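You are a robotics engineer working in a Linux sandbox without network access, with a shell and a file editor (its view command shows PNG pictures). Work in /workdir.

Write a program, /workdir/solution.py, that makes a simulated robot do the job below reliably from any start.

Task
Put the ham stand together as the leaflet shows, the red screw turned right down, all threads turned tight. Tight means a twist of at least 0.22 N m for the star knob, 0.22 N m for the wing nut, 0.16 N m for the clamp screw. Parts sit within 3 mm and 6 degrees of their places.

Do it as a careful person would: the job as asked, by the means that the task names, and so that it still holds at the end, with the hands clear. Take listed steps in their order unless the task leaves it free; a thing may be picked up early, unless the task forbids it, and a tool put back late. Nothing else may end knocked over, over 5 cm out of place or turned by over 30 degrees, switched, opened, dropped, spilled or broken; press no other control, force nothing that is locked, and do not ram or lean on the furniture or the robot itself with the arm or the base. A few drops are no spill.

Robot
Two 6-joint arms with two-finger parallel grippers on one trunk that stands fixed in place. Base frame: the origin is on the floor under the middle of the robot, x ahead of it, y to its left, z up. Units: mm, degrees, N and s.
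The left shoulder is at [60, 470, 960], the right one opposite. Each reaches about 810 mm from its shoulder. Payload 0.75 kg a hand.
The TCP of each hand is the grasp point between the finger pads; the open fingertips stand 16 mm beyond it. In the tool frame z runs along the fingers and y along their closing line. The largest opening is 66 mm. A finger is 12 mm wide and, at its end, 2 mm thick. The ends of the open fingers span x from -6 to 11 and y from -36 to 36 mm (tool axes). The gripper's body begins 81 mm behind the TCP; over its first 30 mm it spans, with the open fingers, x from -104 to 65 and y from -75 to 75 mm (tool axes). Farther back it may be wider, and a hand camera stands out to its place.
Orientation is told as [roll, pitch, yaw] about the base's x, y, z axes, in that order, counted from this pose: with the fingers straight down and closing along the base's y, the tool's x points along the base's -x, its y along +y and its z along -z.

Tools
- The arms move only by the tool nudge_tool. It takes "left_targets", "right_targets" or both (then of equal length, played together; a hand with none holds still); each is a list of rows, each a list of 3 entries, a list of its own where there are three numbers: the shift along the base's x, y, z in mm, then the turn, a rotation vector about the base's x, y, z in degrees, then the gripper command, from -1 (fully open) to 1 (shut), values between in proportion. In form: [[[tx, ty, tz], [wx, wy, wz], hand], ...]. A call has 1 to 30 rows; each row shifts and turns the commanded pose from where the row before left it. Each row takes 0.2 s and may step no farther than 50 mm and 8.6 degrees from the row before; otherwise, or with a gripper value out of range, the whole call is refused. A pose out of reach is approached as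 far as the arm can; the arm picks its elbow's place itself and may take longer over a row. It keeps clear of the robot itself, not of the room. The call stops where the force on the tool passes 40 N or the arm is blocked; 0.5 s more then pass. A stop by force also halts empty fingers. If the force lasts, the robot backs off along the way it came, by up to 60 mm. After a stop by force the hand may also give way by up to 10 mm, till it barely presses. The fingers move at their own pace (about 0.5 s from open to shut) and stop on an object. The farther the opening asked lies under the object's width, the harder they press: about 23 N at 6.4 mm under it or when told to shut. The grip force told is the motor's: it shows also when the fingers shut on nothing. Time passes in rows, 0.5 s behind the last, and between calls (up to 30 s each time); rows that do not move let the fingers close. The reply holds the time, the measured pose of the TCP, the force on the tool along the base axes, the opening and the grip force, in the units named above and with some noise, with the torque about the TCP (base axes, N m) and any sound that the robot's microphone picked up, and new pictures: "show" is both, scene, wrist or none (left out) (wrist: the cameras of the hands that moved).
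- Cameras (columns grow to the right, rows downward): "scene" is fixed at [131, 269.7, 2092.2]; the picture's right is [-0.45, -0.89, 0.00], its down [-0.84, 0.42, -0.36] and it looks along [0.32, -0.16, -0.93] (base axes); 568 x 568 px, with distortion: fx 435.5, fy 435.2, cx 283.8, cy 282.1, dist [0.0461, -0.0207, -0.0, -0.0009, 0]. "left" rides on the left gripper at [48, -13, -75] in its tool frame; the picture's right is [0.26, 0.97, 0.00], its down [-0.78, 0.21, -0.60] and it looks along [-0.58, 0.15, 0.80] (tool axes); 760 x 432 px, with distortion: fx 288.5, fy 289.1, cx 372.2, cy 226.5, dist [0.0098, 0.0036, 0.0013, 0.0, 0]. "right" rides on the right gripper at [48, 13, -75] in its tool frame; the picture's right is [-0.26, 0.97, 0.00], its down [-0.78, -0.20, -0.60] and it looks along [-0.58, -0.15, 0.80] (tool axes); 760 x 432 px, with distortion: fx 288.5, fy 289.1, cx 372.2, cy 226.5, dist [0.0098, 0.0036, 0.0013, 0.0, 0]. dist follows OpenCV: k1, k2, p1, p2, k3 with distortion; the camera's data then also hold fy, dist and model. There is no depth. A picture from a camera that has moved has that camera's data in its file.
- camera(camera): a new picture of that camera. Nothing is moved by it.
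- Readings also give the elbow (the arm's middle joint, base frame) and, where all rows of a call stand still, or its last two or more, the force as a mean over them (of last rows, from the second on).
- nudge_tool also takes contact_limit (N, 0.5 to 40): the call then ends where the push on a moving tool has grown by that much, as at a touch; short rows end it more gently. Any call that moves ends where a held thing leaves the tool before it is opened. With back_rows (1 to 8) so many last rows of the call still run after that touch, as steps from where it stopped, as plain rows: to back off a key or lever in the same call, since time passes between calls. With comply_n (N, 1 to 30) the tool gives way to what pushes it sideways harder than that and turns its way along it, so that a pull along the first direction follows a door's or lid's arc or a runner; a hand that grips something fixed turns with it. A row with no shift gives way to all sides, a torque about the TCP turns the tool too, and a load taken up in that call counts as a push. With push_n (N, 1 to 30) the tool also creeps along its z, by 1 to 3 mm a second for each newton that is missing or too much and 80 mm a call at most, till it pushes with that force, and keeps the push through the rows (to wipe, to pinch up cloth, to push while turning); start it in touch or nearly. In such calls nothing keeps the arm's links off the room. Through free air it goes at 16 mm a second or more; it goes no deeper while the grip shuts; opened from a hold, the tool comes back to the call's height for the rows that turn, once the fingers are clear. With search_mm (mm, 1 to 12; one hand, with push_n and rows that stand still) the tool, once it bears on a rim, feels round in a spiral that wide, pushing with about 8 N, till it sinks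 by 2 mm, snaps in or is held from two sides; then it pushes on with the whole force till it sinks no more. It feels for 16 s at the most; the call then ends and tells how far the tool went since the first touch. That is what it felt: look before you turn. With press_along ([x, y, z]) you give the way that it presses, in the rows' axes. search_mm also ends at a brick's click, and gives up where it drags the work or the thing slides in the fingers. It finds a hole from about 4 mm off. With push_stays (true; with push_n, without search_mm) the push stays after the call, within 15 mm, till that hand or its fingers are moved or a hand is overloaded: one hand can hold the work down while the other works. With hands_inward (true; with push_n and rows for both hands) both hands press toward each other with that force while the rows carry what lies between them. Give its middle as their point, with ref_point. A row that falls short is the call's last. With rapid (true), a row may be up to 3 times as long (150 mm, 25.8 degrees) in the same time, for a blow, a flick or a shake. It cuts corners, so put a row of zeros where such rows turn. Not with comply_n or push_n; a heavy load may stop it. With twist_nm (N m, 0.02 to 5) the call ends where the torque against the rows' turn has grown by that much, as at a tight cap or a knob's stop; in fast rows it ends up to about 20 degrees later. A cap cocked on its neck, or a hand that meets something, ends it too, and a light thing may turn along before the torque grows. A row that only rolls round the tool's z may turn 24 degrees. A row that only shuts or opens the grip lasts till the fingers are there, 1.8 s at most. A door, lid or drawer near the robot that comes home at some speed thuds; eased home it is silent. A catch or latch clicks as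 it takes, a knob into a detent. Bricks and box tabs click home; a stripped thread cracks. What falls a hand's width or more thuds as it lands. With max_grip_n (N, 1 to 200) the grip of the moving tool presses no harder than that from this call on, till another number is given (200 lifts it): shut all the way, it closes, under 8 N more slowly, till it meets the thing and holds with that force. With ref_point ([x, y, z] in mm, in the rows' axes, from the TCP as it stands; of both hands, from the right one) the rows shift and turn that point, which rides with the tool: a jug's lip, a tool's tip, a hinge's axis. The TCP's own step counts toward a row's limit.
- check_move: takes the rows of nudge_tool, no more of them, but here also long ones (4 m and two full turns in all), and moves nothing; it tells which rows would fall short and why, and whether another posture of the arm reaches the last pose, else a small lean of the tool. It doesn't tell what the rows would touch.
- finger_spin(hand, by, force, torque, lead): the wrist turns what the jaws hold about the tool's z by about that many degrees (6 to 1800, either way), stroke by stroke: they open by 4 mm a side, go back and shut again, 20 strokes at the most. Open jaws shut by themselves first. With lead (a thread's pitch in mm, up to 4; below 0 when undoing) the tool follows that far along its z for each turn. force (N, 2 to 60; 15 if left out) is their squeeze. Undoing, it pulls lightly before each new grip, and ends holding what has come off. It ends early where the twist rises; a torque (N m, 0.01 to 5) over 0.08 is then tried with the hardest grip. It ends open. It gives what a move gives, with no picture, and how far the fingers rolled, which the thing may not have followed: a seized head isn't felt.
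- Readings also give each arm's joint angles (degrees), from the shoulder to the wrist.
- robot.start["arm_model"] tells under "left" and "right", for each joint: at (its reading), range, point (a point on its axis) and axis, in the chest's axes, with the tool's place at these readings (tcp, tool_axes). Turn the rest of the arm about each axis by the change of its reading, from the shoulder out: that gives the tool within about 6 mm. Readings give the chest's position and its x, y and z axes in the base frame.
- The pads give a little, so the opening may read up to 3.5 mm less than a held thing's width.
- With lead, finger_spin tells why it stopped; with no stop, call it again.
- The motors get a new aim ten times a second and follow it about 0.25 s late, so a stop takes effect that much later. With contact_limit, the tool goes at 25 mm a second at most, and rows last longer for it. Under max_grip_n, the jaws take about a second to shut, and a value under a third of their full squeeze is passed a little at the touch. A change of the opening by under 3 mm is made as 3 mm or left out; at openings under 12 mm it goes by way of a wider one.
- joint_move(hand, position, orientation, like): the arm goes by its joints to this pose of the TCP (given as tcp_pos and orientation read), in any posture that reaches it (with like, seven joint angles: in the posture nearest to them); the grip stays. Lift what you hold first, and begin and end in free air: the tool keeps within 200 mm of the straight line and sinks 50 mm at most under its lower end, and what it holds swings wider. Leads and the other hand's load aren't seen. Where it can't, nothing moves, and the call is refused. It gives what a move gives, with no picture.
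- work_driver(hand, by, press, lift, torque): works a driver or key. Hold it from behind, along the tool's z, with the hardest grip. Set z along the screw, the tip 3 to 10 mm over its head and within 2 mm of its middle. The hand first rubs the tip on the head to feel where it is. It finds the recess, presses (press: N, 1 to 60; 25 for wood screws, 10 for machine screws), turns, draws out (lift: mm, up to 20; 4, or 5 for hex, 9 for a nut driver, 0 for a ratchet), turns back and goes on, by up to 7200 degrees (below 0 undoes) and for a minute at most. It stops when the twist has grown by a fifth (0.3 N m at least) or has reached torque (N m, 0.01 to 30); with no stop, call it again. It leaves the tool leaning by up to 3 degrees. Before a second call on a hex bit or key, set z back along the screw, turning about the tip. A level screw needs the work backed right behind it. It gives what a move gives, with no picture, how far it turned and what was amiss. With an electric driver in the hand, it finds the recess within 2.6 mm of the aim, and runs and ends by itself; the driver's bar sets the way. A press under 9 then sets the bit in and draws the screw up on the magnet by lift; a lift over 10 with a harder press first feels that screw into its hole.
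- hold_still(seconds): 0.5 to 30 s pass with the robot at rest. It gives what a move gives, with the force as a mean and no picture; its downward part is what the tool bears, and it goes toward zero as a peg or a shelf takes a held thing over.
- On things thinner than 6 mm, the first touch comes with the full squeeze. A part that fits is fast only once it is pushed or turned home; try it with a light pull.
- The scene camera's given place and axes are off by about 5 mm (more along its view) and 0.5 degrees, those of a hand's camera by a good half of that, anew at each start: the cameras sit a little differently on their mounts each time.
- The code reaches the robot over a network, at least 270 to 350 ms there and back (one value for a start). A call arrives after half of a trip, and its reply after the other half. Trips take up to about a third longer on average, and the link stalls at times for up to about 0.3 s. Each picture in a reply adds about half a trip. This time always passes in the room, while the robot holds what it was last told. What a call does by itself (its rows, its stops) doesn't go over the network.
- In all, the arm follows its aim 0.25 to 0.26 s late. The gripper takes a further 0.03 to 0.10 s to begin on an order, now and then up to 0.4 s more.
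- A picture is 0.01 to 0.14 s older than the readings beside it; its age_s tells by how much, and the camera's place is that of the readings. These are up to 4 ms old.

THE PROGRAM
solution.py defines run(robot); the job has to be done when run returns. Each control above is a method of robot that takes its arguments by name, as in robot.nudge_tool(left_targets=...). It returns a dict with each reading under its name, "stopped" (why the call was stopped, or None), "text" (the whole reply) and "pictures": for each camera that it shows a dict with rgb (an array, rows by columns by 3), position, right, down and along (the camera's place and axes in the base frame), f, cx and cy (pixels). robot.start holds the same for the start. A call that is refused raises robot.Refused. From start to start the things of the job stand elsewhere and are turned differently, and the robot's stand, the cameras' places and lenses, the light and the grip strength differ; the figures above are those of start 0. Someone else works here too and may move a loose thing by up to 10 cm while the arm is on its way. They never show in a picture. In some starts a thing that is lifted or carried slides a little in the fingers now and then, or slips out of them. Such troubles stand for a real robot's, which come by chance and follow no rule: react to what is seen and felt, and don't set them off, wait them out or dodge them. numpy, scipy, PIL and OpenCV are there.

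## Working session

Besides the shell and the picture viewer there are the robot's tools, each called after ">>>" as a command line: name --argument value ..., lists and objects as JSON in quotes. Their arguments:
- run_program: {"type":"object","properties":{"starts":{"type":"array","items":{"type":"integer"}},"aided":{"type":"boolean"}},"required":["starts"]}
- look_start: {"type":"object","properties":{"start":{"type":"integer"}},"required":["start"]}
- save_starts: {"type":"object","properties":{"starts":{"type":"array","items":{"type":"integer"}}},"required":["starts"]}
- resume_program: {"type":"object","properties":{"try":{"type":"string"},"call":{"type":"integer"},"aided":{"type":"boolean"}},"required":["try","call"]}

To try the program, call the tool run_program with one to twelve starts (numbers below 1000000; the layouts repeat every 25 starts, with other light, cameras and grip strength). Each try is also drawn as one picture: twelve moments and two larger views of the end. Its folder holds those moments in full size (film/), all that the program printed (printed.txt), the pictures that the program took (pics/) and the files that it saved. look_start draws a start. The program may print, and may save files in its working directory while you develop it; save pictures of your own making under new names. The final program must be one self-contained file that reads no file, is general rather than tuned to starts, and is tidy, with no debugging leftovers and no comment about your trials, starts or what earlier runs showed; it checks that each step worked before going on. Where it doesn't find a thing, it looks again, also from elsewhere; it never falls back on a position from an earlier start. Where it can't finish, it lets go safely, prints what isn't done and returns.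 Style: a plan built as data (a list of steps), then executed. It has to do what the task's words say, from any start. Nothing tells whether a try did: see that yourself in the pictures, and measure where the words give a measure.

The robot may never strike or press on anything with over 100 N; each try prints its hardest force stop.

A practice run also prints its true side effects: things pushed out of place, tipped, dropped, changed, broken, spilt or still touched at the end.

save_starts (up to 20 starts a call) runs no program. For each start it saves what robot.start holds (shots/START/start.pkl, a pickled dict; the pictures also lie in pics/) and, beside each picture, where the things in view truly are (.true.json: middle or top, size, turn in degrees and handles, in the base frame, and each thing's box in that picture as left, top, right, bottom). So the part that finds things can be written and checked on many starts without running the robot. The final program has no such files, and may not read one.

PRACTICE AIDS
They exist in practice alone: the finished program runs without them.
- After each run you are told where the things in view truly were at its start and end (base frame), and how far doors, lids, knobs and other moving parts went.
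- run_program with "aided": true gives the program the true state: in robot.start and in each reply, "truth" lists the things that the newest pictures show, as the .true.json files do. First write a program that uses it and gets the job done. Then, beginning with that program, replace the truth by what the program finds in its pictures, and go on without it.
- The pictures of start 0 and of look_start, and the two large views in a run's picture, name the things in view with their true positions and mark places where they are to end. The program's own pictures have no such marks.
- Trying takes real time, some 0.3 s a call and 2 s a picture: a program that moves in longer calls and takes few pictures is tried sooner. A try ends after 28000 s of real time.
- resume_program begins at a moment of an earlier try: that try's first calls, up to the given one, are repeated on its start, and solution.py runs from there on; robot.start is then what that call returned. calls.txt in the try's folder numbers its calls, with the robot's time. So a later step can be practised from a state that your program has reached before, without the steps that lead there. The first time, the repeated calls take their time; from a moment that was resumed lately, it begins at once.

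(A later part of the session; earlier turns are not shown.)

```bash
cd /workdir; cat src/38_net.py src/40_camera.py src/55_fit.py
```

```text
# ---------------------------------------------------------------------------------------------
# A small U-net tells for each 2 x 2 pixels what they show, and whether it is the mouth of a hole.
# ---------------------------------------------------------------------------------------------
LABELS = ['nothing', *PARTS, 'board', 'post', 'leaflet', 'hole']


@cache
def network():
    """Its layers as (kernel, bias). Each stored filter serves four times, a quarter turn further each time."""
    stream, arrays, layers = io.BytesIO(lzma.decompress(base64.b85decode(''.join(WEIGHTS.split())))), [], []
    while header := stream.read(20):
        *sizes, scale = np.frombuffer(header, np.float32)
        arrays.append(scale * np.frombuffer(stream.read(int(np.prod(sizes))), np.int8).reshape(np.array(sizes, int)))
    for kernel, bias in zip(arrays[::2], arrays[1::2]):
        if bias.size == len(LABELS):
            layers.append((np.tile(kernel, (4, 1)), bias[0]))
        else:
            turned = [np.rot90(np.roll(kernel, k * kernel.shape[2] // 4 * bool(layers), 2), k) for k in range(4)]
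            layers.append((np.concatenate(turned, 3), np.tile(bias[0], 4)))
    return layers


def segment(rgb, masked):
    """For each label a picture of half the size: its chance, from 0 to 255."""
    layers = iter(network())

    def convolve(x, stride=1):
        kernel, bias = next(layers)
        margin, (height, width, _) = (len(kernel) - stride) // 2, x.shape
        wide, total = np.pad(x, ((margin, margin), (margin, margin), (0, 0))), 0
        for i, j in np.ndindex(kernel.shape[:2]):
            total += wide[i:i + height:stride, j:j + width:stride] @ kernel[i, j]
        return total + bias

    def block(x):
        return x + convolve(np.maximum(convolve(x / np.sqrt(np.mean(x * x, 2, keepdims=True) + 0.1)), 0))

    def doubled(x):
        return cv2.resize(x, None, fx=2, fy=2)

    rows, columns = masked.shape
    colours = np.log((rgb + 12.0) / 100) @ [(0.55, 4, -2.5), (0.55, -4, -2.5), (0.55, 0, 5)]
    x = np.tile(np.float32([0, 0, 0, 1]), (rows + -rows % 32, columns + -columns % 32, 1))
    x[:rows, :columns] = np.dstack([colours * (masked == 0)[..., None], masked])
    x, skips, scores = np.maximum(convolve(x, 2), 0), [], 0
    for _ in range(4):
        skips.append(x)
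        x = block(convolve(np.max([x[::2, ::2], x[::2, 1::2], x[1::2, ::2], x[1::2, 1::2]], axis=0)))
    x = block(x)
    for depth in (3, 2, 1, 0):
        x = block(skips[depth] + doubled(convolve(x)))
        if depth < 3:
            scores = convolve(x) + (doubled(scores) if depth < 2 else 0)
    scores = np.moveaxis(scores[:rows // 2, :columns // 2], 2, 0)
    chances = np.concatenate([softmax(scores[:-1], axis=0), expit(scores[-1:])])
    return dict(zip(LABELS, np.ascontiguousarray(chances * 255 + 0.5).astype(np.uint8)))


# ---------------------------------------------------------------------------------------------
# Pictures, and the calibration of an arm from the pictures of its own camera.
# ---------------------------------------------------------------------------------------------
def picture_pose(picture):
    left, _, right = np.linalg.svd(np.c_[picture['right'], picture['down'], picture['along']])
    return pose(picture['position'], left @ right)


class View:
    """A picture from a hand's camera, with the arm's joint angles and the opening of its fingers."""

    def __init__(self, picture, arm, joints, opening):
        self.rgb, self.arm, self.joints, self.opening = picture['rgb'], arm, joints, opening
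        self.size = np.array(self.rgb.shape[1::-1])
        self.focus = np.array([picture['f'], picture.get('fy', picture['f'])])
        self.centre = np.array([picture['cx'], picture['cy']])
        self.dist = np.array(picture.get('dist', np.zeros(5)), float)
        self.pose = arm.place(joints) @ arm.mount

    def local(self, points):
        return (points - self.pose[:3, 3]) @ self.pose[:3, :3]

    def pixels(self, local):
        flat = np.clip(local[..., :2] / np.maximum(local[..., 2:], 1.0), -30, 30)
        k1, k2, p1, p2, k3 = self.dist
        near = np.clip(flat, -1.6, 1.6)
        r = np.minimum(np.sum(flat ** 2, -1, keepdims=True), 2.6)
        bent = flat * (1 + r * (k1 + r * (k2 + r * k3))) + 2 * near * (near @ (p2, p1))[..., None] + r * (p2, p1)
        return bent * self.focus + self.centre

    def project(self, points):
        return self.pixels(self.local(points))

    def flat(self, pixels):
        """Where pixels lie on the plane at depth one."""
        matrix = np.array([[self.focus[0], 0, self.centre[0]], [0, self.focus[1], self.centre[1]], [0, 0, 1]])
        return cv2.undistortPoints(np.array(pixels, float).reshape(-1, 1, 2), matrix, self.dist).reshape(-1, 2)

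    def rays(self, pixels):
        flat = self.flat(pixels)
        return unit(np.c_[flat, np.ones(len(flat))] @ self.pose[:3, :3].T)

    @cached_property
    def covered(self):
        return self.blind(1.0)

    @cached_property
    def clear(self):
        """The pixels that lie well away from the fingers and the picture's edge."""
        return cv2.erode(1 - self.covered, np.ones((5, 5), np.uint8), borderValue=0)

    @cached_property
    def labels(self):
        return segment(self.rgb, self.covered)

    def is_clear(self, pixels):
        column, row = np.moveaxis(np.clip(pixels + 0.5, 0, self.size - 1).astype(int), -1, 0)
        return self.clear[row, column] > 0

    def shows(self, points):
        local = self.local(points)
        return (local[..., 2] > 20) & self.is_clear(self.pixels(local))

    def chance(self, label, pixels):
        """How likely it is that a grid of pixels shows this."""
        return cv2.remap(self.labels[label], np.float32((pixels - 0.5) / 2), None, cv2.INTER_LINEAR) / 255

    def border(self, label, pixels, normals, is_rim, reach):
        """How many pixels along its normal the label's border lies from each pixel, and how much that counts."""
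        steps = np.outer(reach, np.linspace(-1.5, 1.5, 31))
        lines = pixels[:, None] + normals[:, None] * steps[..., None]
        inside = np.where(is_rim[:, None], self.chance('hole', lines), self.chance(label, lines)) - 0.5
        before, after = inside[:, :-1], inside[:, 1:]
        places = steps[:, :-1] + 0.1 * reach[:, None] * before / np.maximum(before - after, 1e-6)
        places[(before <= 0) | (after > 0) | ~self.is_clear(lines[:, 1:])] = np.inf
        offset = places[np.arange(len(places)), abs(places).argmin(1)]
        found = offset < np.inf
        return np.where(found, offset, 2 * reach * np.sign(inside[:, 15])), np.where(found, 1.0, 0.2)

    def blind(self, margin):
        """The pixels that the hand's own fingers may cover."""
        mask = np.zeros(self.size[::-1], np.uint8)
        for piece in fingers(self.opening):
            local = apply(inverse(self.arm.mount), piece)
            grown = local[:, None] + margin * box((-1, 1), (-1, 1), (0,))
            cv2.fillConvexPoly(mask, cv2.convexHull(self.pixels(grown.reshape(-1, 3)).round().astype(np.int32)), 1)
        return mask


def feature_tracks(views):
    """Spots that three or more views share: for each sighting its view, its spot and its flat position."""
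    sift, found, groups = cv2.SIFT_create(2000, contrastThreshold=0.02), [], {}
    for view in views:
        keys, marks = sift.detectAndCompute(cv2.cvtColor(view.rgb, cv2.COLOR_RGB2GRAY), 1 - view.blind(4.0))
        found.append((view.flat([np.subtract(key.pt, 0.25) for key in keys]), np.sqrt(marks / marks.sum(1)[:, None])))

    def root(item):
        while groups.setdefault(item, item) != item:
            item = groups[item]
        return item

    for i, j in itertools.combinations(range(len(views)), 2):
        likeness = found[i][1] @ found[j][1].T
        own, other, back = np.arange(len(likeness)), likeness.argmax(1), likeness.argmax(0)
        best = likeness[own, other]
        likeness[own, other] = 0
        sure = (1 - best < 0.64 * (1 - likeness.max(1))) & (back[other] == own)
        if sure.sum() < 20:
            continue
        own, other = own[sure], other[sure]
        _, fits = cv2.findEssentialMat(found[i][0][own], found[j][0][other], np.eye(3), cv2.RANSAC, 0.999, 0.0035)
        if fits is not None and fits.sum() >= 18:
            for a, b in zip(own[fits[:, 0] > 0], other[fits[:, 0] > 0]):
                groups[root((i, a))] = root((j, b))
    tracks = {}
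    for item in list(groups):
        tracks.setdefault(root(item), []).append(item)
    tracks = [track for track in tracks.values() if 3 <= len(track) == len({view for view, _ in track})]
    sightings = [(view, spot, found[view][0][key]) for spot, track in enumerate(tracks) for view, key in track]
    return [np.array(column) for column in zip(*sightings)]


def summed(index, values, count):
    total = np.zeros((count,) + values.shape[1:])
    np.add.at(total, index, values)
    return total


def calibrate(arm, views):
    """Fits the joint offsets and the camera's mount so that the views agree; returns the spots that they share."""
    seen_in, spot, flat = feature_tracks(views)
    count, spots, joints = len(views), spot.max() + 1, np.array([view.joints for view in views])
    spread = np.r_[0.01, [1.5] * 4, 4, [3] * 3, [0.35] * 3, np.tile([0.2] * 3 + [0.04] * 3, count)]
    state = np.zeros(len(spread))

    def cameras(values):
        mount = arm.given_mount @ pose(values[6:9], turn(values[9:12]))
        poses, slack = arm.base @ forward(joints + values[:6]) @ mount, values[12:].reshape(-1, 6)
        poses[:, :3, 3] += slack[:, :3]
        poses[:, :3, :3] = Rotation.from_rotvec(slack[:, 3:], degrees=True).as_matrix() @ poses[:, :3, :3]
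        return poses, mount

    for scale in (30, 20, 12, 8, 5, 3, 2, 1.5, 1, 1, 0.7, 0.7, 0.7, 0.7):
        poses = cameras(state)[0]
        origin, axes = poses[seen_in, :3, 3], poses[seen_in, :3, :3]
        if scale > 1:
            ray = unit(np.einsum('nij,nj->ni', axes, np.c_[flat, np.ones(len(flat))]))
            across = np.eye(3) - ray[:, :, None] * ray[:, None]
            firmness = summed(spot, across, spots) + 1e-9 * np.eye(3)
            points = np.linalg.solve(firmness, summed(spot, across @ origin[..., None], spots))[..., 0]
        offset = points[spot] - origin
        local = np.einsum('nji,nj->ni', axes, offset)
        depth = np.maximum(local[:, 2:], 1)
        sound = (np.linalg.eigvalsh(firmness)[:, 0] > 0.003) & (summed(spot, depth[:, 0] < 30, spots) == 0)
        error = (local[:, :2] / depth - flat) * views[0].focus[0]
        weight = (sound[spot] / (1 + np.sum(error ** 2, 1) / scale ** 2) ** 1.5 / (0.5 * scale) ** 2)[:, None, None]
        by_point = np.concatenate([np.tile(np.eye(2), (len(flat), 1, 1)), (-local[:, :2] / depth)[..., None]], 2)
        by_point = views[0].focus[0] / depth[..., None] * by_point @ np.swapaxes(axes, 1, 2)
        by_camera = np.concatenate([-by_point, np.radians(by_point @ cross_matrix(offset))], 2)
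        point_t, camera_t = weight * np.swapaxes(by_point, 1, 2), weight * np.swapaxes(by_camera, 1, 2)
        point_inverse = np.linalg.inv(summed(spot, point_t @ by_point, spots) + 1e-5 * np.eye(3))
        point_pull = summed(spot, point_t @ error[..., None], spots)
        mixed = np.zeros((spots, count, 6, 3))
        mixed[spot, seen_in] = camera_t @ by_point
        mixed = mixed.reshape(spots, -1, 3)
        reduced = mixed @ point_inverse
        normal = block_diag(*summed(seen_in, camera_t @ by_camera, count)) - np.tensordot(reduced, mixed, ((0, 2), (0, 2)))
        pull = summed(seen_in, camera_t @ error[..., None], count).ravel() - (reduced @ point_pull).sum(0)[:, 0]
        moved = [cameras(state + 0.01 * step)[0] for step in np.eye(12, len(state))]
        chain = np.column_stack([np.c_[(m - poses)[:, :3, 3], turn_vector(m @ np.linalg.inv(poses))].ravel() * 100
                                 for m in moved] + [np.eye(6 * count)])
        step = -np.linalg.solve(chain.T @ normal @ chain + np.diag(spread ** -2), chain.T @ pull + state / spread ** 2)
        state += step
        points -= (point_inverse @ (point_pull + (chain @ step @ mixed)[..., None]))[..., 0]
    poses, arm.mount = cameras(state)
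    arm.offsets = state[:6]
    for view, camera in zip(views, poses):
        view.pose = camera
    return points[sound & (summed(spot, norm(error, axis=1) < 1.2, spots) >= 3)]


def level(arm, views, points):
    """Turns and shifts the arm's base so that the counter, on which most of the spots lie, is the plane z = 0."""
    points = points[(abs(points[:, 2]) < 40) & (abs(points[:, 0] - 50) < 200)]
    terms, rng = np.c_[points[:, :2], np.ones(len(points))], np.random.default_rng(0)
    guesses = [np.linalg.lstsq(terms[some], points[some, 2], rcond=None)[0]
               for some in rng.integers(len(points), size=(400, 3))]
    plane = max(guesses, key=lambda guess: np.sum(abs(terms @ guess - points[:, 2]) < 0.8))
    for scale in (1, 0.7, 0.5, 0.5):
        weight = 1 / (1 + ((terms @ plane - points[:, 2]) / scale) ** 2)
        plane = np.linalg.lstsq(terms * weight[:, None], points[:, 2] * weight, rcond=None)[0]
    rebase(arm, views, pose(rotation=turn(swing(np.r_[-plane[:2], 1], EZ))) @ pose(-plane[2] * EZ))


def rebase(arm, views, motion):
    arm.base = motion @ arm.base
    for view in views:
        view.pose = motion @ view.pose


# ---------------------------------------------------------------------------------------------
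# Finding things in pictures and fitting their outlines.
# ---------------------------------------------------------------------------------------------
def outline(shape, placement, view, blockers=()):
    """What a view should show of a shape's silhouette and rims: points, pixels, normals, lengths and which are rims."""
    eye = apply(inverse(placement), view.pose[:3, 3])
    edges, rims = shape.edges, shape.rims
    edges = edges[(edges[:, 6:9] @ eye + edges[:, 9] > 0) != (edges[:, 10:13] @ eye + edges[:, 13] > 0)]
    rims = rims[np.sum(unit(eye - rims[:, :3]) * rims[:, 9:], 1) > 0.35]
    points, stretch = np.vstack([edges[:, :3], rims[:, :3]]), np.vstack([edges[:, 3:6], rims[:, 3:6]])
    is_rim = np.arange(len(points)) >= len(edges)
    out = unit(np.cross(points - eye, stretch))
    out *= np.sign(np.sum(out * np.vstack([edges[:, 6:9] + edges[:, 10:13], rims[:, 6:9]]), 1))[:, None]
    distance = norm(points - eye, axis=1)
    own = shape.hit(eye, unit(points + out * (distance * ~is_rim / view.focus[0])[:, None] - eye))
    points, ahead, beside = (apply(placement, points + step) for step in (0, stretch, out))
    shown = np.where(is_rim, own > distance - 1, own == np.inf) & view.shows(points)
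    for other, place in blockers:
        back = inverse(place)
        origin, rays = apply(back, view.pose[:3, 3]), unit(points - view.pose[:3, 3]) @ back[:3, :3].T
        near = shown & (norm(other.middle - origin) ** 2 - (rays @ (other.middle - origin)) ** 2 < other.radius ** 2)
        if near.any():
            shown[near] = other.hit(origin, rays[near]) > distance[near] - 2
    pixels, ahead, beside = view.project(np.array([points, ahead, beside])[:, shown])
    normals = unit((ahead - pixels)[:, ::-1] * (1, -1))
    normals *= np.sign(np.sum(normals * (beside - pixels), 1))[:, None]
    return points[shown], pixels, normals, norm(ahead - pixels, axis=1), is_rim[shown]


def misfits(model, placement, views, reach, blockers):
    """For each bit of outline: its point, the way out, how far out its border lies (mm), its trust, length and blur."""
    rows = [np.zeros((0, 10))]
    for view, (label, shape) in itertools.product(views, model.items()):
        others = [(other, placement) for other in model.values() if other is not shape]
        points, pixels, normals, length, is_rim = outline(shape, placement, view, [*blockers, *others])
        if len(points):
            local = view.local(points)
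            pixel = local[:, 2] / view.focus[0]
            offset, trust = view.border(label, pixels, normals, is_rim, np.maximum(reach / pixel, 2.5))
            out = np.c_[normals, -np.sum(normals * local[:, :2], 1) / local[:, 2]] @ view.pose[:3, :3].T
            rows.append(np.c_[points, out, offset * pixel, trust, length * pixel, np.hypot(0.2, 0.5 * pixel)])
    return np.vstack(rows)


def sinkings(shape, placement):
    """Rows like those of misfits for the corners of a shape that lie under the ground."""
    corners = apply(placement, shape.corners)
    depth = ground().height(corners[:, None] + box((-3, 3), (-3, 3), (0,))).min(1) - corners[:, 2]
    under = depth > 0.2
    return np.array([np.r_[corner, EZ, min(down, 2), 1, 60 / under.sum(), 0.4]
                     for corner, down in zip(corners[under], depth[under])]).reshape(-1, 10)


@dataclass
class Fit:
    pose: np.ndarray
    share: float        # how much of the outline lies on a border in the pictures
    length: float       # mm of outline in sight
    overlap: float = 0  # how far the silhouette and the patch with its label are the same

    @property
    def score(self):
        return (self.share + 2 * self.overlap) / 3


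def refine(model, placement, views, spread, reaches=(8, 4, 2, 1.2, 1.2), blockers=(), axes=np.eye(3), grounded=False):
    """Moves a model (shapes by label) onto the pictures; spread is how far it may shift and turn along the axes."""
    start, shape = placement, next(iter(model.values()))
    prior = block_diag(axes, axes) @ np.diag(np.asarray(spread, float) ** -2) @ block_diag(axes, axes).T
    for reach in reaches:
        seen, centre = misfits(model, placement, views, reach, blockers), apply(placement, shape.middle)
        rows = np.vstack([seen, sinkings(shape, placement)]) if grounded else seen
        slope = np.c_[rows[:, 3:6], np.radians(np.cross(rows[:, :3] - centre, rows[:, 3:6]))]
        offset, trust, length, blur = rows[:, 6:].T
        gone = np.r_[centre - apply(start, shape.middle), turn_vector(placement[:3, :3] @ start[:3, :3].T)]
        step = np.zeros(6)
        for tolerance in (1.5, 0.7, 0.4, 0.3):
            scale = np.maximum(tolerance * reach, 1.5 * blur)
            weight = trust * length / 10 / blur ** 2 / (1 + ((offset - slope @ step) / scale) ** 2)
            step = np.linalg.solve(slope.T @ (slope * weight[:, None]) + prior, slope.T @ (weight * offset) - prior @ gone)
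        placement = shifted(about(centre, step[3:]) @ placement, step[:3])
    fitting, worth = (row[:len(seen)] for row in (trust / (1 + ((offset - slope @ step) / (2.5 * blur)) ** 4), length / blur))
    return Fit(placement, fitting @ worth / (worth.sum() + 1e-9), length[:len(seen)].sum())


def coverage(kind, placements, view, centre, blockers):
    """For poses of a part about a point: the areas in a view where it is and shows, is and fails to show, and shows besides."""
    shape, eye = PARTS[kind], view.pose[:3, 3]
    across = np.linalg.svd((centre - eye)[None])[2][1:]
    grid = centre + 1.3 * shape.radius * np.moveaxis(np.mgrid[-1:1:36j, -1:1:36j], 0, -1).reshape(-1, 2) @ across
    grid = grid[view.shows(grid) & (norm(grid - centre, axis=1) < 1.3 * shape.radius)]
    if not len(grid):
        return np.zeros((len(placements), 3))

    def depths(other, place):
        return other.hit(apply(inverse(place), eye), unit(grid - eye) @ place[:3, :3])

    own, *bare = (view.chance(label, view.project(grid)[None])[0] for label in (kind, 'nothing', 'board', 'leaflet'))
    hidden = np.min([depths(*blocker) for blocker in blockers] + [np.full(len(grid), 1e6)], axis=0)
    claimed = np.any([depths(other, place) < np.inf for other, place in blockers if other is shape], axis=0)
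    covers = np.array([depths(shape, placement) < hidden + 2 for placement in placements])
    return np.c_[covers @ own, covers @ (0.4 * (1 - own) + 0.6 * sum(bare)), ~covers @ (own * ~claimed)]


def judge(kind, fits, views, blockers, centre=None):
    """Some fits of one part, the best first."""
    centre = apply(fits[0].pose, PARTS[kind].middle) if centre is None else centre
    areas = sum(coverage(kind, [fit.pose for fit in fits], view, centre, blockers) for view in views)
    for fit, area in zip(fits, areas):
        fit.overlap = area[0] / (area.sum() + 5)
    return sorted(fits, key=lambda fit: -fit.score)


def presence(kind, placement, view, blockers):
    """How much of what a view should show of a part has its label; 1 if it should show next to nothing."""
    there, missing, _ = coverage(kind, [placement], view, apply(placement, PARTS[kind].middle), blockers)[0]
    return there / (there + missing) if there + missing > 12 else 1.0


def hulls(views):
    """For each kind of part the points over the counter that the views see as such, with their votes."""
    grid = np.hstack([np.mgrid[-140:290:5, -720:720:5, 3:90:6].reshape(3, -1),
                      np.mgrid[-80:80:5, -200:200:5, 93:230:6].reshape(3, -1)]).T.astype(np.float32)
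    votes, sights = np.zeros((len(grid), len(PARTS)), np.float32), np.zeros(len(grid), np.uint8)
    for view in views:
        local = view.local(grid)
        cells = np.nonzero((local[:, 2] > 20) & (norm(local, axis=1) < 750) & (abs(local[:, 0]) < 1.5 * local[:, 2]))[0]
        pixels = view.pixels(local[cells])
        clear = view.is_clear(pixels)
        cells, (column, row) = cells[clear], (pixels[clear] / 2).astype(int).T
        bare = sum(view.labels[label] / np.float32(255) for label in ('nothing', 'board', 'leaflet'))
        evidence = np.dstack([view.labels[kind] / np.float32(255) - 0.4 * bare - 0.05 for kind in PARTS])
        votes[cells] += evidence[row, column] * np.minimum(350 / local[cells, 2:], 1.5)
        sights[cells] += 1
    votes[sights < 2] = 0
    return {kind: (grid[own > 0.2], own[own > 0.2]) for kind, own in zip(PARTS, votes.T)}


def best_views(views, point, count):
    """The nearest views that show a point, from as many sides as may be."""
    views, chosen = [view for view in views if view.shows(point + box((-8, 8), (-8, 8), (0,))).sum() > 1], []
    while views and len(chosen) < count:
        def worth(view):
            sight = point - view.pose[:3, 3]
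            return min([angle(sight, point - other.pose[:3, 3]) for other in chosen] + [35]) / norm(sight) ** 2
        chosen.append(max(views, key=worth))
        views.remove(chosen[-1])
    return chosen


def identify(kind, centre, views, blockers):
    """The pose of a part whose bulk lies about a point, whichever way up it is."""
    shape, model, loose = PARTS[kind], {kind: PARTS[kind]}, (15, 15, 15, 25, 25, 25)
    views = best_views(views, centre, 6)
    if not views:
        return Fit(pose(centre), 0, 0)
    guesses = [pose(centre - rotation @ shape.bulk, rotation) for rotation in attitudes(kind, LIES[kind], 30)]
    guesses = [shifted(guess, -min(ground().clearance(guess[None], shape.corners)[0], 0) * EZ) for guess in guesses]
    fits = [refine(model, guess, views[:3], loose, (12, 8, 5, 3), blockers, grounded=True) for guess in guesses]
    fits = [refine(model, fit.pose, views, loose, (5, 3, 2, 1.2, 1.2), blockers, grounded=True)
            for fit in judge(kind, fits, views, blockers, centre)[:5]]
    return judge(kind, fits, views, blockers)[0]


def likeliest(shape, points, votes):
    """The middle of the strongest cluster of votes."""
    centre = max(points[np.argsort(-votes)[:200]], key=lambda point: votes ** 2 @ (norm(points - point, axis=1) < 12))
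    for reach in (1.5, 1.2, 1.0):
        near = norm(points - centre, axis=1) < reach * shape.radius
        centre = np.average(points[near], axis=0, weights=votes[near] ** 3 + 1e-9)
    return centre


def find_leaflet(views):
    """The pose of the leaflet's stand behind the board."""
    views = sorted(views, key=lambda view: -view.labels['leaflet'].sum(dtype=int))[:8]
    fits = [refine({'leaflet': LEAFLET}, pose((260, y, 0)), views, (40, 60, 0.1, 0.01, 0.01, 10), (50, 30, 16, 8, 4))
            for y in (-190, -120)]
    return max(fits, key=lambda fit: fit.share).pose
```

```bash
cd /workdir; cat src/60_routes.py src/65_grasps.py src/90_plan.py src/95_run.py
```

```text
# ---------------------------------------------------------------------------------------------
# Ways through the room, and places to look from.
# ---------------------------------------------------------------------------------------------
def between(start, stop):
    count = int(max(norm((forward(stop) - forward(start))[:3, 3]) / 8, norm(stop - start) / 3)) + 2
    return np.linspace(start, stop, count)


def route(arm, relief, goal, points):
    """Postures that lead from the arm's to the goal, with room for the hand and these points (tool frame)."""
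    ends = np.array([arm.joints, goal])
    end_room, tools = relief.room_for(arm, ends, points), arm.place(ends)

    def lifted(tool, lift, back=0.0):
        inward = unit((arm.base[:3, 3] - tool[:3, 3]) * (1, 1, 0))
        return np.clip(arm.solve(shifted(tool, lift * EZ + back * inward)), JOINT_LOW, JOINT_HIGH)

    def ways_out(tool):
        upward = [(30, 0), (70, 0), (120, 0), (120, 50), (180, 0), (180, 80), (250, 40), (250, 130)]
        rearward = [(40, 0), (40, 50), (90, 20), (70, 110)]
        return [lifted(tool, *step) for step in upward] + [lifted(backed(tool, back), lift) for back, lift in rearward]

    @cache
    def passable(start, stop, care):
        path = between(stops[start], stops[stop])
        away = norm(arm.place(path)[:, None, :3, 3] - tools[:, :3, 3], axis=-1)
        wanted = np.minimum((np.minimum(end_room - 1.2, 0.6 * care * end_room) + 0.1 * care * away).min(1), 14 * care)
        return start == stop or np.all(relief.room_for(arm, path, points) >= wanted)

    middle = arm.place(ends.mean(0))
    detours = [lifted(middle, max(height - middle[2, 3], 0), back) for height, back in ((180, 0), (270, 30), (320, 120), (320, 220))]
    exits, entries = ([end, *ways_out(tool)] for end, tool in zip(ends, tools))
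    stops, count = np.array(exits + entries + detours), len(exits)
    options = [[0, a, *via, b, count] for a in range(count) for b in range(count, 2 * count)
               for via in [[]] + [[k] for k in range(2 * count, len(stops))]]
    options.sort(key=lambda option: norm(np.diff(stops[option], axis=0) * (2, 2, 2, 1, 1, 1), axis=1).sum())
    for care, option in itertools.product((1.0, 0.6, 0.3), options):
        legs = [(a, b) for a, b in zip(option, option[1:]) if a != b]
        if all(passable(*leg, care) for leg in [legs[0], legs[-1], *legs[1:-1]]):
            return [stops[stop] for _, stop in legs]
    raise NoWay(f'the {arm.side} arm finds no free way')


def lookouts(arm, relief, target, distances, points):
    """Postures in which the hand's camera has a clear sight of a point: joint angles, camera poses and room."""
    bearing, tilt, distance, row = np.array(list(itertools.product(
        np.arange(-180, 180, 15), (-15, 0, 15, 30, 45, 60), distances, (-0.5, -0.25, 0.0)))).T
    rotation, mount = aim(bearing, tilt), arm.mount
    sight = rotation @ mount[:3, :3] @ unit(np.c_[0 * row, row, 1 + 0 * row])[..., None]
    tools = np.tile(np.eye(4), (len(row), 1, 1))
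    tools[:, :3, :3], tools[:, :3, 3] = rotation, target - sight[..., 0] * distance[:, None] - rotation @ mount[:3, 3]
    joints = arm.solve(tools)
    joints = joints[(leeway(joints) > 2) & (sight[:, 2, 0] < -0.25)]
    eyes = (arm.place(joints) @ mount)[:, :3, 3]
    line = eyes[:, None] + (target - eyes)[:, None] * np.linspace(0, 0.8, 30)[:, None]
    joints = joints[(line[..., 2] > relief.height(line)).all(1)]
    room = relief.room_for(arm, joints, points)
    return joints[room > 11], arm.place(joints[room > 11]) @ mount, room[room > 11]


# ---------------------------------------------------------------------------------------------
# Grasps, and chains of them that bring a part from where it lies to its seat.
# ---------------------------------------------------------------------------------------------
@dataclass
class Pinch:
    """Where the pads meet a part: the point between them, their closing line, the width there and how poor a hold it is."""
    point: tuple
    line: tuple
    width: float
    penalty: float = 0.0
    off_seat: float = 0.0   # how much poorer it is for putting the part in
    gap: float = 13.0       # how much wider than the part the jaws are opened

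    @property
    def opening(self):
        return min(self.width + self.gap, WIDEST)


NEVER = np.inf
PINCHES = {
    'ring': [Pinch((0, 0, 5.5), EY, 38), Pinch((0, 0, 7.7), EY, 38, 1), Pinch((0, 14, 5), EZ, 10, 3, 2)],
    'column': [Pinch((0, 0, 74), EY, 30, 0.5), Pinch((0, 0, 34), EY, 30)],
    'sleeve': [Pinch((0, 0, 15), EY, 18), Pinch((0, 0, 22), EY, 18, 0.5), Pinch((0, 3, 15), EZ, 30, 2, NEVER)],
    'yoke': [Pinch((0, 0, 7), EY, 26), Pinch((22, 0, 12), EY, 26, 0.5), Pinch((45, 0, 21), EY, 26, 4, NEVER),
             Pinch((0, 4, 5.5), EZ, 11, 2, 2), Pinch((45, 4, 14), EZ, 28, 4, NEVER)],
    'bar': [Pinch((0, 0, 6), EY, 26), Pinch((0, 0, 8.5), EY, 26, 0.5), Pinch((20, 0, 7), EY, 26, 1.5, 1),
            Pinch((45, 0, 7), EY, 26, 5, NEVER), Pinch((0, 6, 6), EZ, 12, 2, 2)],
    'knob': [Pinch((0, 0, 21.5), EY, 29), Pinch((0, 0, 21.5), EX, 34, 1.5), Pinch((0, 0, 6), EY, 18, 2, NEVER)],
    'screw': [Pinch((0, 0, 38), EY, 25.5), Pinch((0, 0, 38), EX, 30, 1), Pinch((0, 0, 12), EY, 7.8, 3, NEVER)],
    'foot': [Pinch((0, 0, 20), EY, 24), Pinch((0, 0, 20), EX, 24), Pinch((0, 0, 5), EY, 44, 1),
             Pinch((24, 12, 4), EZ, 8, 4, NEVER)],
    'nut': [Pinch((0, 0, 6.5), EY, 16), Pinch((0, 5, 5), EZ, 10, 1, NEVER, gap=9)],
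    'cradle': [Pinch((0, 0, 28), EY, 37), Pinch((0, 0, 17), EX, 12, 2, NEVER), Pinch((0, 0, 10), EY, 12, 3, NEVER),
               Pinch((36, 9, 46), (-0.47, 0, 0.88), 4.6, 3, 2)],
    'dish': [Pinch((0, 0, 13), EY, 56), Pinch((22, 0, 13), EY, 56, 1), Pinch((54, 0, 13), EX, 2, 3)],
    'pin': [Pinch((0, 0, 46), EY, 12), Pinch((0, 0, 36), EY, 12)],
}
# How a part may be put down; all others upright.
RESTS = {'column': [UP, SIDE], 'yoke': [UP, SIDE], 'knob': [UP, SIDE], 'screw': [SIDE], 'cradle': [UP, SIDE]}
# Parts that fall upright when they are let go tipped on an edge: the ways in which that edge may lie, and how far out.
TIPPING = {'nut': ((-30, 0, 30), 8), 'yoke': ((0,), 13), 'bar': ((0,), 13), 'foot': ((0,), 22)}
BRUSH = 5.0             # so much of the jaws' opening may then brush the ground
PAD_MIDDLE, FINGERTIP = 2.5, 16.0
REGRASP = 7.0           # what it costs to put a part down and take it anew
HAPHAZARD = 60.0        # the same if it is not known how it will come to lie
SPOTS = ([(x, y, DECK) for x, y in ((-52, 20), (0, -55), (-52, 85), (52, 60), (0, 115), (52, -15), (-52, -15))]
         + [(-92, y, MAT_TOP) for y in (-60, -20, 20, 60, -170, 170)]
         + [(x, side * y, MAT_TOP) for x in (-75, -30, 30) for y in (270, 330, 390, 450) for side in (1, -1)])
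SKEWS = [14 * np.array(steps) for steps in itertools.product(range(-2, 3), repeat=3) if norm(steps) <= 2]
ROUGH_SKIN = np.vstack([skin(HAND_BODY, 22.0), skin(fingers(40), 18.0)])
HOVER = 22.0            # how far over a seat's entry a part is brought first


@dataclass
class Grasp:
    pinch: Pinch
    hold: np.ndarray    # the tool in the part's frame
    penalty: float


@cache
def grasps(kind):
    """The ways to close the fingers on a part without touching it elsewhere."""
    shape, found, body, jaws = PARTS[kind], [], Shape(HAND_BODY), cache(lambda opening: Shape(fingers(opening)))
    for pinch, side, pitch, (depth, penalty) in itertools.product(
            PINCHES[kind], (1, -1), np.arange(0, 360, 7.5), ((3.5, 1.2), (6.5, 0.3), (10, 0))):
        line = side * unit(np.array(pinch.line, float))
        if side < 0 and pinch.point[:2] == (0, 0) and line[2] == 0:
            continue
        along = turn(line * pitch) @ unit(np.cross(line, EY if abs(line[1]) < 0.9 else EX))
        axes = np.c_[np.cross(line, along), line, along]
        hold = pose(pinch.point - axes @ (PAD_MIDDLE, 0, FINGERTIP - depth), axes)
        part = apply(inverse(hold), shape.skin)
        touching = [(jaws(pinch.width + 2.5).distance(part), 0), (body.distance(part), 5)]
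        coming = [(jaws(pinch.opening).distance(part + back * EZ), 1) for back in (10, 25)]
        if all(distance.min() > least for distance, least in touching + coming):
            found.append(Grasp(pinch, hold, pinch.penalty + penalty))
    return found


@cache
def twins(kind):
    """The motions that bring a part onto itself."""
    shape = PARTS[kind]
    turns = [spun(EZ, yaw) for yaw in np.arange(0, 360, 360 / (shape.symmetry or 24))]
    return np.array(turns + [about(shape.middle, 180 * EX) @ other for other in turns if shape.flips])


@cache
def releases(kind, upright):
    """The poses in which a part can be let go, from the one in which it is to rest, and their penalties."""
    sides, edge = TIPPING[kind] if upright and kind in TIPPING else ((), 0)
    tips = [(np.eye(4), 0)] + [(pose(EZ) @ spun(EZ, side + half) @ about(-edge * EY, tilt * EX) @ spun(EZ, -side - half), penalty)
                               for side in sides for half in (0, 180) for tilt, penalty in ((26, 1), (32, 1.5), (38, 3.5))]
    return np.vstack([tip @ twins(kind) for tip, _ in tips]), np.repeat([penalty for _, penalty in tips], len(twins(kind)))


def resting(kind, rotation):
    """A part's pose when it is turned so and touches the ground with its middle over the origin."""
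    shape = PARTS[kind]
    return pose(-rotation @ shape.middle * (1, 1, 0) - (shape.corners @ rotation[2]).min() * EZ, rotation)


def nearest_twin(kind, placement, like):
    """Of the poses that fill the same space, the one that is turned least from another."""
    poses = placement @ twins(kind)
    best = poses[np.sum(poses[:, :3, :3] * like[:3, :3], axis=(1, 2)).argmax()]
    return best if PARTS[kind].symmetry else best @ spun(EZ, heading(like[:3, 0] @ best[:3, :3]))


def displacement(kind, first, second):
    """How far any point of a part moves from one pose to another."""
    return norm(apply(first, PARTS[kind].corners) - apply(nearest_twin(kind, second, first), PARTS[kind].corners), axis=1).max()


def squared(kind, placement):
    """A round part's pose, turned about its own axis so that its y lies level."""
    if PARTS[kind].symmetry or abs(placement[2, 2]) > 0.9995:
        return placement
    return placement @ spun(EZ, np.degrees(np.arctan2(placement[2, 1], placement[2, 0])))


def pick_risk(room, arm, tools, opening):
    return room.risk_along(arm, [tools, backed(tools, 15), backed(tools, 40), shifted(tools, 30 * EZ)], opening)


def seat_risk(room, arm, tools, opening, depth, free_fall):
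    """For tools that hold a part where it is to rest: the risk of bringing it there, and how far above they let go."""
    falls = [fall for fall in (0, 3, 6, 10, 16, 25, 35, 50, 65) if fall <= free_fall]
    above = np.arange(depth + HOVER, falls[-1], -25)
    risk, best = room.risk_along(arm, [shifted(tools, up * EZ) for up in above], opening), np.full(len(tools), np.inf)
    heights = np.zeros(len(tools))
    for fall in reversed(falls):
        some, there = np.isfinite(risk), shifted(tools, fall * EZ)
        risk[some] = np.maximum(risk[some], room.risk(arm, there[some], opening))
        total = risk + 0.5 * fall ** 0.5
        better = total < best
        total[better] += room.risk(arm, backed(there[better], 35), opening) / 2
        better = total < best
        best[better], heights[better] = total[better], fall
    return best, heights


def rough_risk(room, arm, tools, opening):
    """A quick guess at pick_risk for open ground."""
    risk = np.maximum(strain(arm.solve(tools)), strain(arm.solve(shifted(tools, 30 * EZ))))
    for relief, points, least, weight, fade in ((ground(), np.vstack(fingers(opening)), 0.9, 3, 1.5),
                                                (room.whole, np.vstack(HAND_BODY), 6, 15, 4),
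                                                (room.things, ROUGH_SKIN, 9, 25, 4)):
        some = np.isfinite(risk)
        clearance = relief.clearance(tools[some], points)
        risk[some] += np.where(clearance > least, weight * np.exp(-abs(clearance) / fade), np.inf)
    return risk


@dataclass
class Pick:
    cost: float
    arm: Arm
    grasp: Grasp
    tool: np.ndarray
    opening: float
    pose: np.ndarray        # the part's, as the twin that the grasp is meant for


@dataclass
class Drop:
    cost: float
    pose: np.ndarray        # where the part touches down
    fall: float             # how far above that it is let go
    rest: np.ndarray        # where it comes to rest
    is_seat: bool = False


class Planner:
    """Weighs the ways to bring one kind of part into the seat of a step."""

    def __init__(self, arms, room, step, seat):
        self.arms, self.room, self.step, self.seat = arms, room, step, seat
        self.grasps, self.twins, self.checked = grasps(step.kind), twins(step.kind), set()
        self.penalty = np.array([grasp.penalty for grasp in self.grasps])
        self.turns = np.array([spun(EZ, yaw) for yaw in range(0, 360, 15)]) if step.twist else self.twins
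        self.seating = self.table(seat, lambda *how: seat_risk(*how, step.depth, step.free_fall)[0], self.turns).min(-1)
        self.seating += [grasp.pinch.off_seat for grasp in self.grasps]

    def table(self, placement, risk_of, turns, narrower=0):
        """Risks by arm, grasp and turn of a part that lies so."""
        tools = squared(self.step.kind, placement) @ turns @ np.array([[grasp.hold] for grasp in self.grasps])
        openings = np.array([[grasp.pinch.opening] for grasp in self.grasps]) - narrower
        risks = np.full((len(self.arms), *tools.shape[:2]), np.inf)
        for (k, arm), opening in itertools.product(enumerate(self.arms), np.unique(openings)):
            some = (tools[..., 2, 2] < 0.05) & (openings == opening)
            if some.any():
                risks[k][some] = risk_of(self.room, arm, tools[some], opening)
        return risks

    @cached_property
    def spots(self):
        """Free places on flat ground, well apart."""
        radius, found = PARTS[self.step.kind].radius, []
        for spot in np.array(SPOTS, float):
            flat = np.ptp(ground().height(spot + lathe([(0.55 * radius, 0)]))) < 1
            if flat and self.are_free(shifted(self.rests, spot)).mean() > 0.3 and all(norm(spot - other) > 70 for other in found):
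                found.append(spot)
        return found

    @cached_property
    def rests(self):
        kind = self.step.kind
        return np.array([resting(kind, rotation) for rotation in attitudes(kind, RESTS.get(kind, [UP]), 20)])

    def are_free(self, poses):
        points = PARTS[self.step.kind].skin
        return (self.room.things.clearance(poses, points) > 10) & (ground().clearance(poses, points) > -1)

    @cached_property
    def placements(self):
        """Poses in which the part can rest on free, flat ground."""
        return [placement for spot in self.spots for placement in shifted(self.rests, spot)[self.are_free(shifted(self.rests, spot))]]

    def ways_via(self, placement, risk_of):
        """The risks, by arm and grasp, of putting the part down so and of taking it from there."""
        turns, penalties = releases(self.step.kind, placement[2, 2] > 0.99)
        risks = self.table(placement, risk_of, turns, BRUSH * (penalties > 0)) + penalties
        return risks.min(-1), risks[..., penalties == 0].min(-1)

    @cached_property
    def via(self):
        """The ways by all placements; they are guesses until a chain leads there."""
        return np.stack([self.ways_via(placement, rough_risk) for placement in self.placements], -1)

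    def onward(self, entry):
        """What it costs to go on from each placement; entry() tells what it costs to get there."""
        while True:
            (putting, taking), held = self.via, self.seating
            for _ in range(4):
                going = (taking + (self.penalty + held)[..., None]).reshape(-1, len(self.placements))
                lying = REGRASP + going.min(0)
                held = np.minimum(self.seating, (putting + lying).min(-1))
            chain = [np.argmin(entry() + lying)]
            for _ in range(3):
                grip = np.unravel_index(going[:, chain[-1]].argmin(), held.shape)
                if held[grip] < self.seating[grip]:
                    chain.append(np.argmin(putting[grip] + lying))
            if self.checked.issuperset(chain):
                return lying
            for k in set(chain) - self.checked:
                self.via[..., k] = self.ways_via(self.placements[k], pick_risk)
                self.checked.add(k)

    def square_pick(self, placement, risk_of, narrower, extra):
        picking = self.table(placement, risk_of, self.twins, narrower) + self.penalty[:, None] + extra
        costs = picking + np.minimum(self.seating[..., None], HAPHAZARD)
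        if costs.min() > picking.min() + self.seating.min() + REGRASP and self.placements:
            lying = self.onward(lambda: (picking.min(-1)[..., None] + self.via[0]).min((0, 1)))
            costs = np.minimum(costs, picking + (self.via[0] + lying).min(-1)[..., None])
        arm, k, twin = np.unravel_index(costs.argmin(), costs.shape)
        grasp, taken = self.grasps[k], squared(self.step.kind, placement) @ self.twins[twin]
        return Pick(costs.min(), self.arms[arm], grasp, taken @ grasp.hold, grasp.pinch.opening - narrower, taken)

    def pick(self, placement):
        """How best to take a part that lies so: squarely, else with barely open jaws, else askew for them to square it."""
        shape, best = PARTS[self.step.kind], self.square_pick(placement, pick_risk, 0, 0)

        def skew_risk(room, arm, tools, opening):
            risk, jaws = pick_risk(room, arm, tools, opening), Shape(fingers(opening))
            for k in np.nonzero(np.isfinite(risk))[0]:
                part = apply(inverse(tools[k]) @ placement, shape.skin)
                risk[k] += 0 if min(jaws.distance(part + back * EZ).min() for back in (0, 12)) > 1.5 else np.inf
            return risk

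        for skew in sorted(SKEWS, key=norm):
            narrower, extra = (0, 4 + norm(skew) / 3) if skew.any() else (6, 3)
            if best.cost > self.seating.min() + REGRASP * (1 + skew.any()) + extra:
                skewed = about(apply(placement, shape.bulk), placement[:3, :3] @ skew) @ placement
                other = self.square_pick(skewed, skew_risk, narrower, extra)
                if other.cost < best.cost:
                    best, other.pose = other, placement @ inverse(skewed) @ other.pose
        return best

    def drop(self, arm, hold, pinch, may_seat):
        """Where best to bring a part that is held so: into its seat, or to a place where it can be taken anew."""
        kind, poses = self.step.kind, self.seat @ self.turns
        risk, falls = seat_risk(self.room, arm, poses @ hold, pinch.opening, self.step.depth, self.step.free_fall)
        k = risk.argmin()
        best = Drop(risk[k] + pinch.off_seat if may_seat else np.inf, poses[k], falls[k], poses[k], True)
        if best.cost > self.seating.min() + REGRASP and self.placements:
            ways = [releases(kind, placement[2, 2] > 0.99) for placement in self.placements]
            poses = np.vstack([squared(kind, placement) @ turns for placement, (turns, _) in zip(self.placements, ways)])
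            places = np.repeat(np.arange(len(ways)), [len(turns) for turns, _ in ways])
            risk, falls = np.concatenate([penalties for _, penalties in ways]).astype(float), np.zeros(len(poses))
            for some, opening, free_fall in ((risk == 0, pinch.opening, 6), (risk > 0, pinch.opening - BRUSH, 0)):
                more, falls[some] = seat_risk(self.room, arm, poses[some] @ hold, opening, 0, free_fall)
                risk[some] += more
            risk += self.onward(lambda: np.array([risk[places == k].min() for k in range(len(ways))]))[places]
            k = risk.argmin()
            best = min(best, Drop(risk[k], poses[k], falls[k], self.placements[places[k]]), key=lambda drop: drop.cost)
        return best if best.cost < HAPHAZARD else min(best, self.dump(arm, hold, pinch), key=lambda drop: drop.cost)

    def dump(self, arm, hold, pinch):
        """A way to put the part down as it comes, as near to its seat and as little tipped as may be."""
        kind = self.step.kind
        rotations = [aim(*how) @ hold[:3, :3].T for how in itertools.product(range(0, 360, 30), range(-60, 61, 15), (0, 45, 90, -45))]
        poses = np.array([shifted(resting(kind, rotation), spot) for spot in self.spots or SPOTS for rotation in rotations])
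        risk, falls = seat_risk(self.room, arm, poses @ hold, pinch.opening, 0, 16)
        tipped = np.min([angle(poses[:, 2, :3], (twin @ np.r_[up, 0])[:3]) for up in RESTS.get(kind, [UP]) for twin in self.twins], axis=0)
        risk += HAPHAZARD + tipped / 8 + norm((poses - self.seat)[:, :3, 3], axis=1) / 60 + 30 * ~self.are_free(poses)
        k = risk.argmin()
        return Drop(risk[k], poses[k], falls[k], poses[k])


# ---------------------------------------------------------------------------------------------
# The job, in the leaflet's order.
# ---------------------------------------------------------------------------------------------
@dataclass(eq=False)
class Step:
    name: str
    kind: str
    seat: np.ndarray        # the part's pose on the board when it is home
    entry: float            # the height at which its underside meets the post or hole
    free_fall: float = 0    # from how high over its seat it may be left to slide home
    lead_in: float = 0      # for a thread: how far it goes on before it has to be turned
    twist: float = 0        # for a thread: the twist that makes it tight, N m
    host: str = None        # the part that has its hole, if that is not in the board
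    spread: float = 0       # how far to either side of its middle it has to find its way in
    shallow: bool = False   # whether it can seem to be in while an edge still lies on the rim
    part: Part = None       # the part that is taken for it

    @property
    def depth(self):
        return self.entry - self.seat[2, 3]

    def accepts(self, offset):
        """Whether a part with this pose in the seat's frame is home, or on its thread."""
        shape, offset = PARTS[self.kind], nearest_twin(self.kind, offset, np.eye(4))
        *aside, up = apply(offset, shape.middle) - shape.middle
        if self.twist:
            return norm(aside) < 3 and -2.5 < up < self.depth + 0.5 and angle(offset[:3, 2], EZ) < 9
        return norm(aside) < 2.5 and abs(up) < 1.6 and norm(turn_vector(offset)) < (3 if self.shallow else 5)


def pair(name, kind, x, y, z, entry, **more):
    return [Step(f'{side} {name}', kind, pose((sign * x, y, z)), entry, **more) for side, sign in (('far', 1), ('near', -1))]


PLAN = [
    Step('cradle foot on the studs', 'foot', pose((0, STUD_Y, DECK)), STUD_TOP, spread=STUD_X),
    *pair('wing nut', 'nut', STUD_X, STUD_Y, DECK + 8, STUD_TOP, lead_in=3, twist=0.22),
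    Step('cradle in its foot', 'cradle', pose((0, STUD_Y, DECK + 8)), DECK + 28, free_fall=10, host='foot'),
    Step('drip dish in the recess', 'dish', pose((0, RECESS_Y, DECK - 5), turn(90 * EZ)), DECK, spread=40, shallow=True),
    *pair('steady pin', 'pin', PIN_X, PIN_Y, DECK - 17, DECK),
    *pair('foot ring', 'ring', ROD_X, ROD_Y, DECK, ROD_TOP, free_fall=65),
    *pair('column', 'column', ROD_X, ROD_Y, DECK + 10, ROD_TOP, free_fall=50),
    Step('yoke on the columns', 'yoke', pose((0, ROD_Y, DECK + 90)), ROD_TOP, free_fall=35, spread=ROD_X),
    *pair('spacer sleeve', 'sleeve', ROD_X, ROD_Y, DECK + 118, ROD_TOP, free_fall=25),
    Step('clamp bar', 'bar', pose((0, ROD_Y, DECK + 148)), ROD_TOP, free_fall=10, spread=ROD_X),
    *pair('star knob', 'knob', ROD_X, ROD_Y, DECK + 160, ROD_TOP, lead_in=6, twist=0.22),
    Step('red clamp screw', 'screw', pose((0, ROD_Y, DECK + 135.5)), DECK + 160, lead_in=4, twist=0.16, host='bar'),
]
LOOSE_FITS = [step for step in PLAN if step.kind in ('cradle', 'dish', 'pin')]     # looked at once more at the end


def run(robot):
    job, left = Job(robot), PLAN + LOOSE_FITS
    try:
        job.survey()
        while left:
            job.do(left[0])
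            left.pop(0)
    except (Trouble, GiveUp, robot.Refused) as trouble:
        print('Giving up:', trouble)
    with suppress(Trouble, robot.Refused):
        job.stand_down()
    print('Not done: ' + ', '.join(dict.fromkeys(step.name for step in left)) if left else 'The ham stand is put together.')
```

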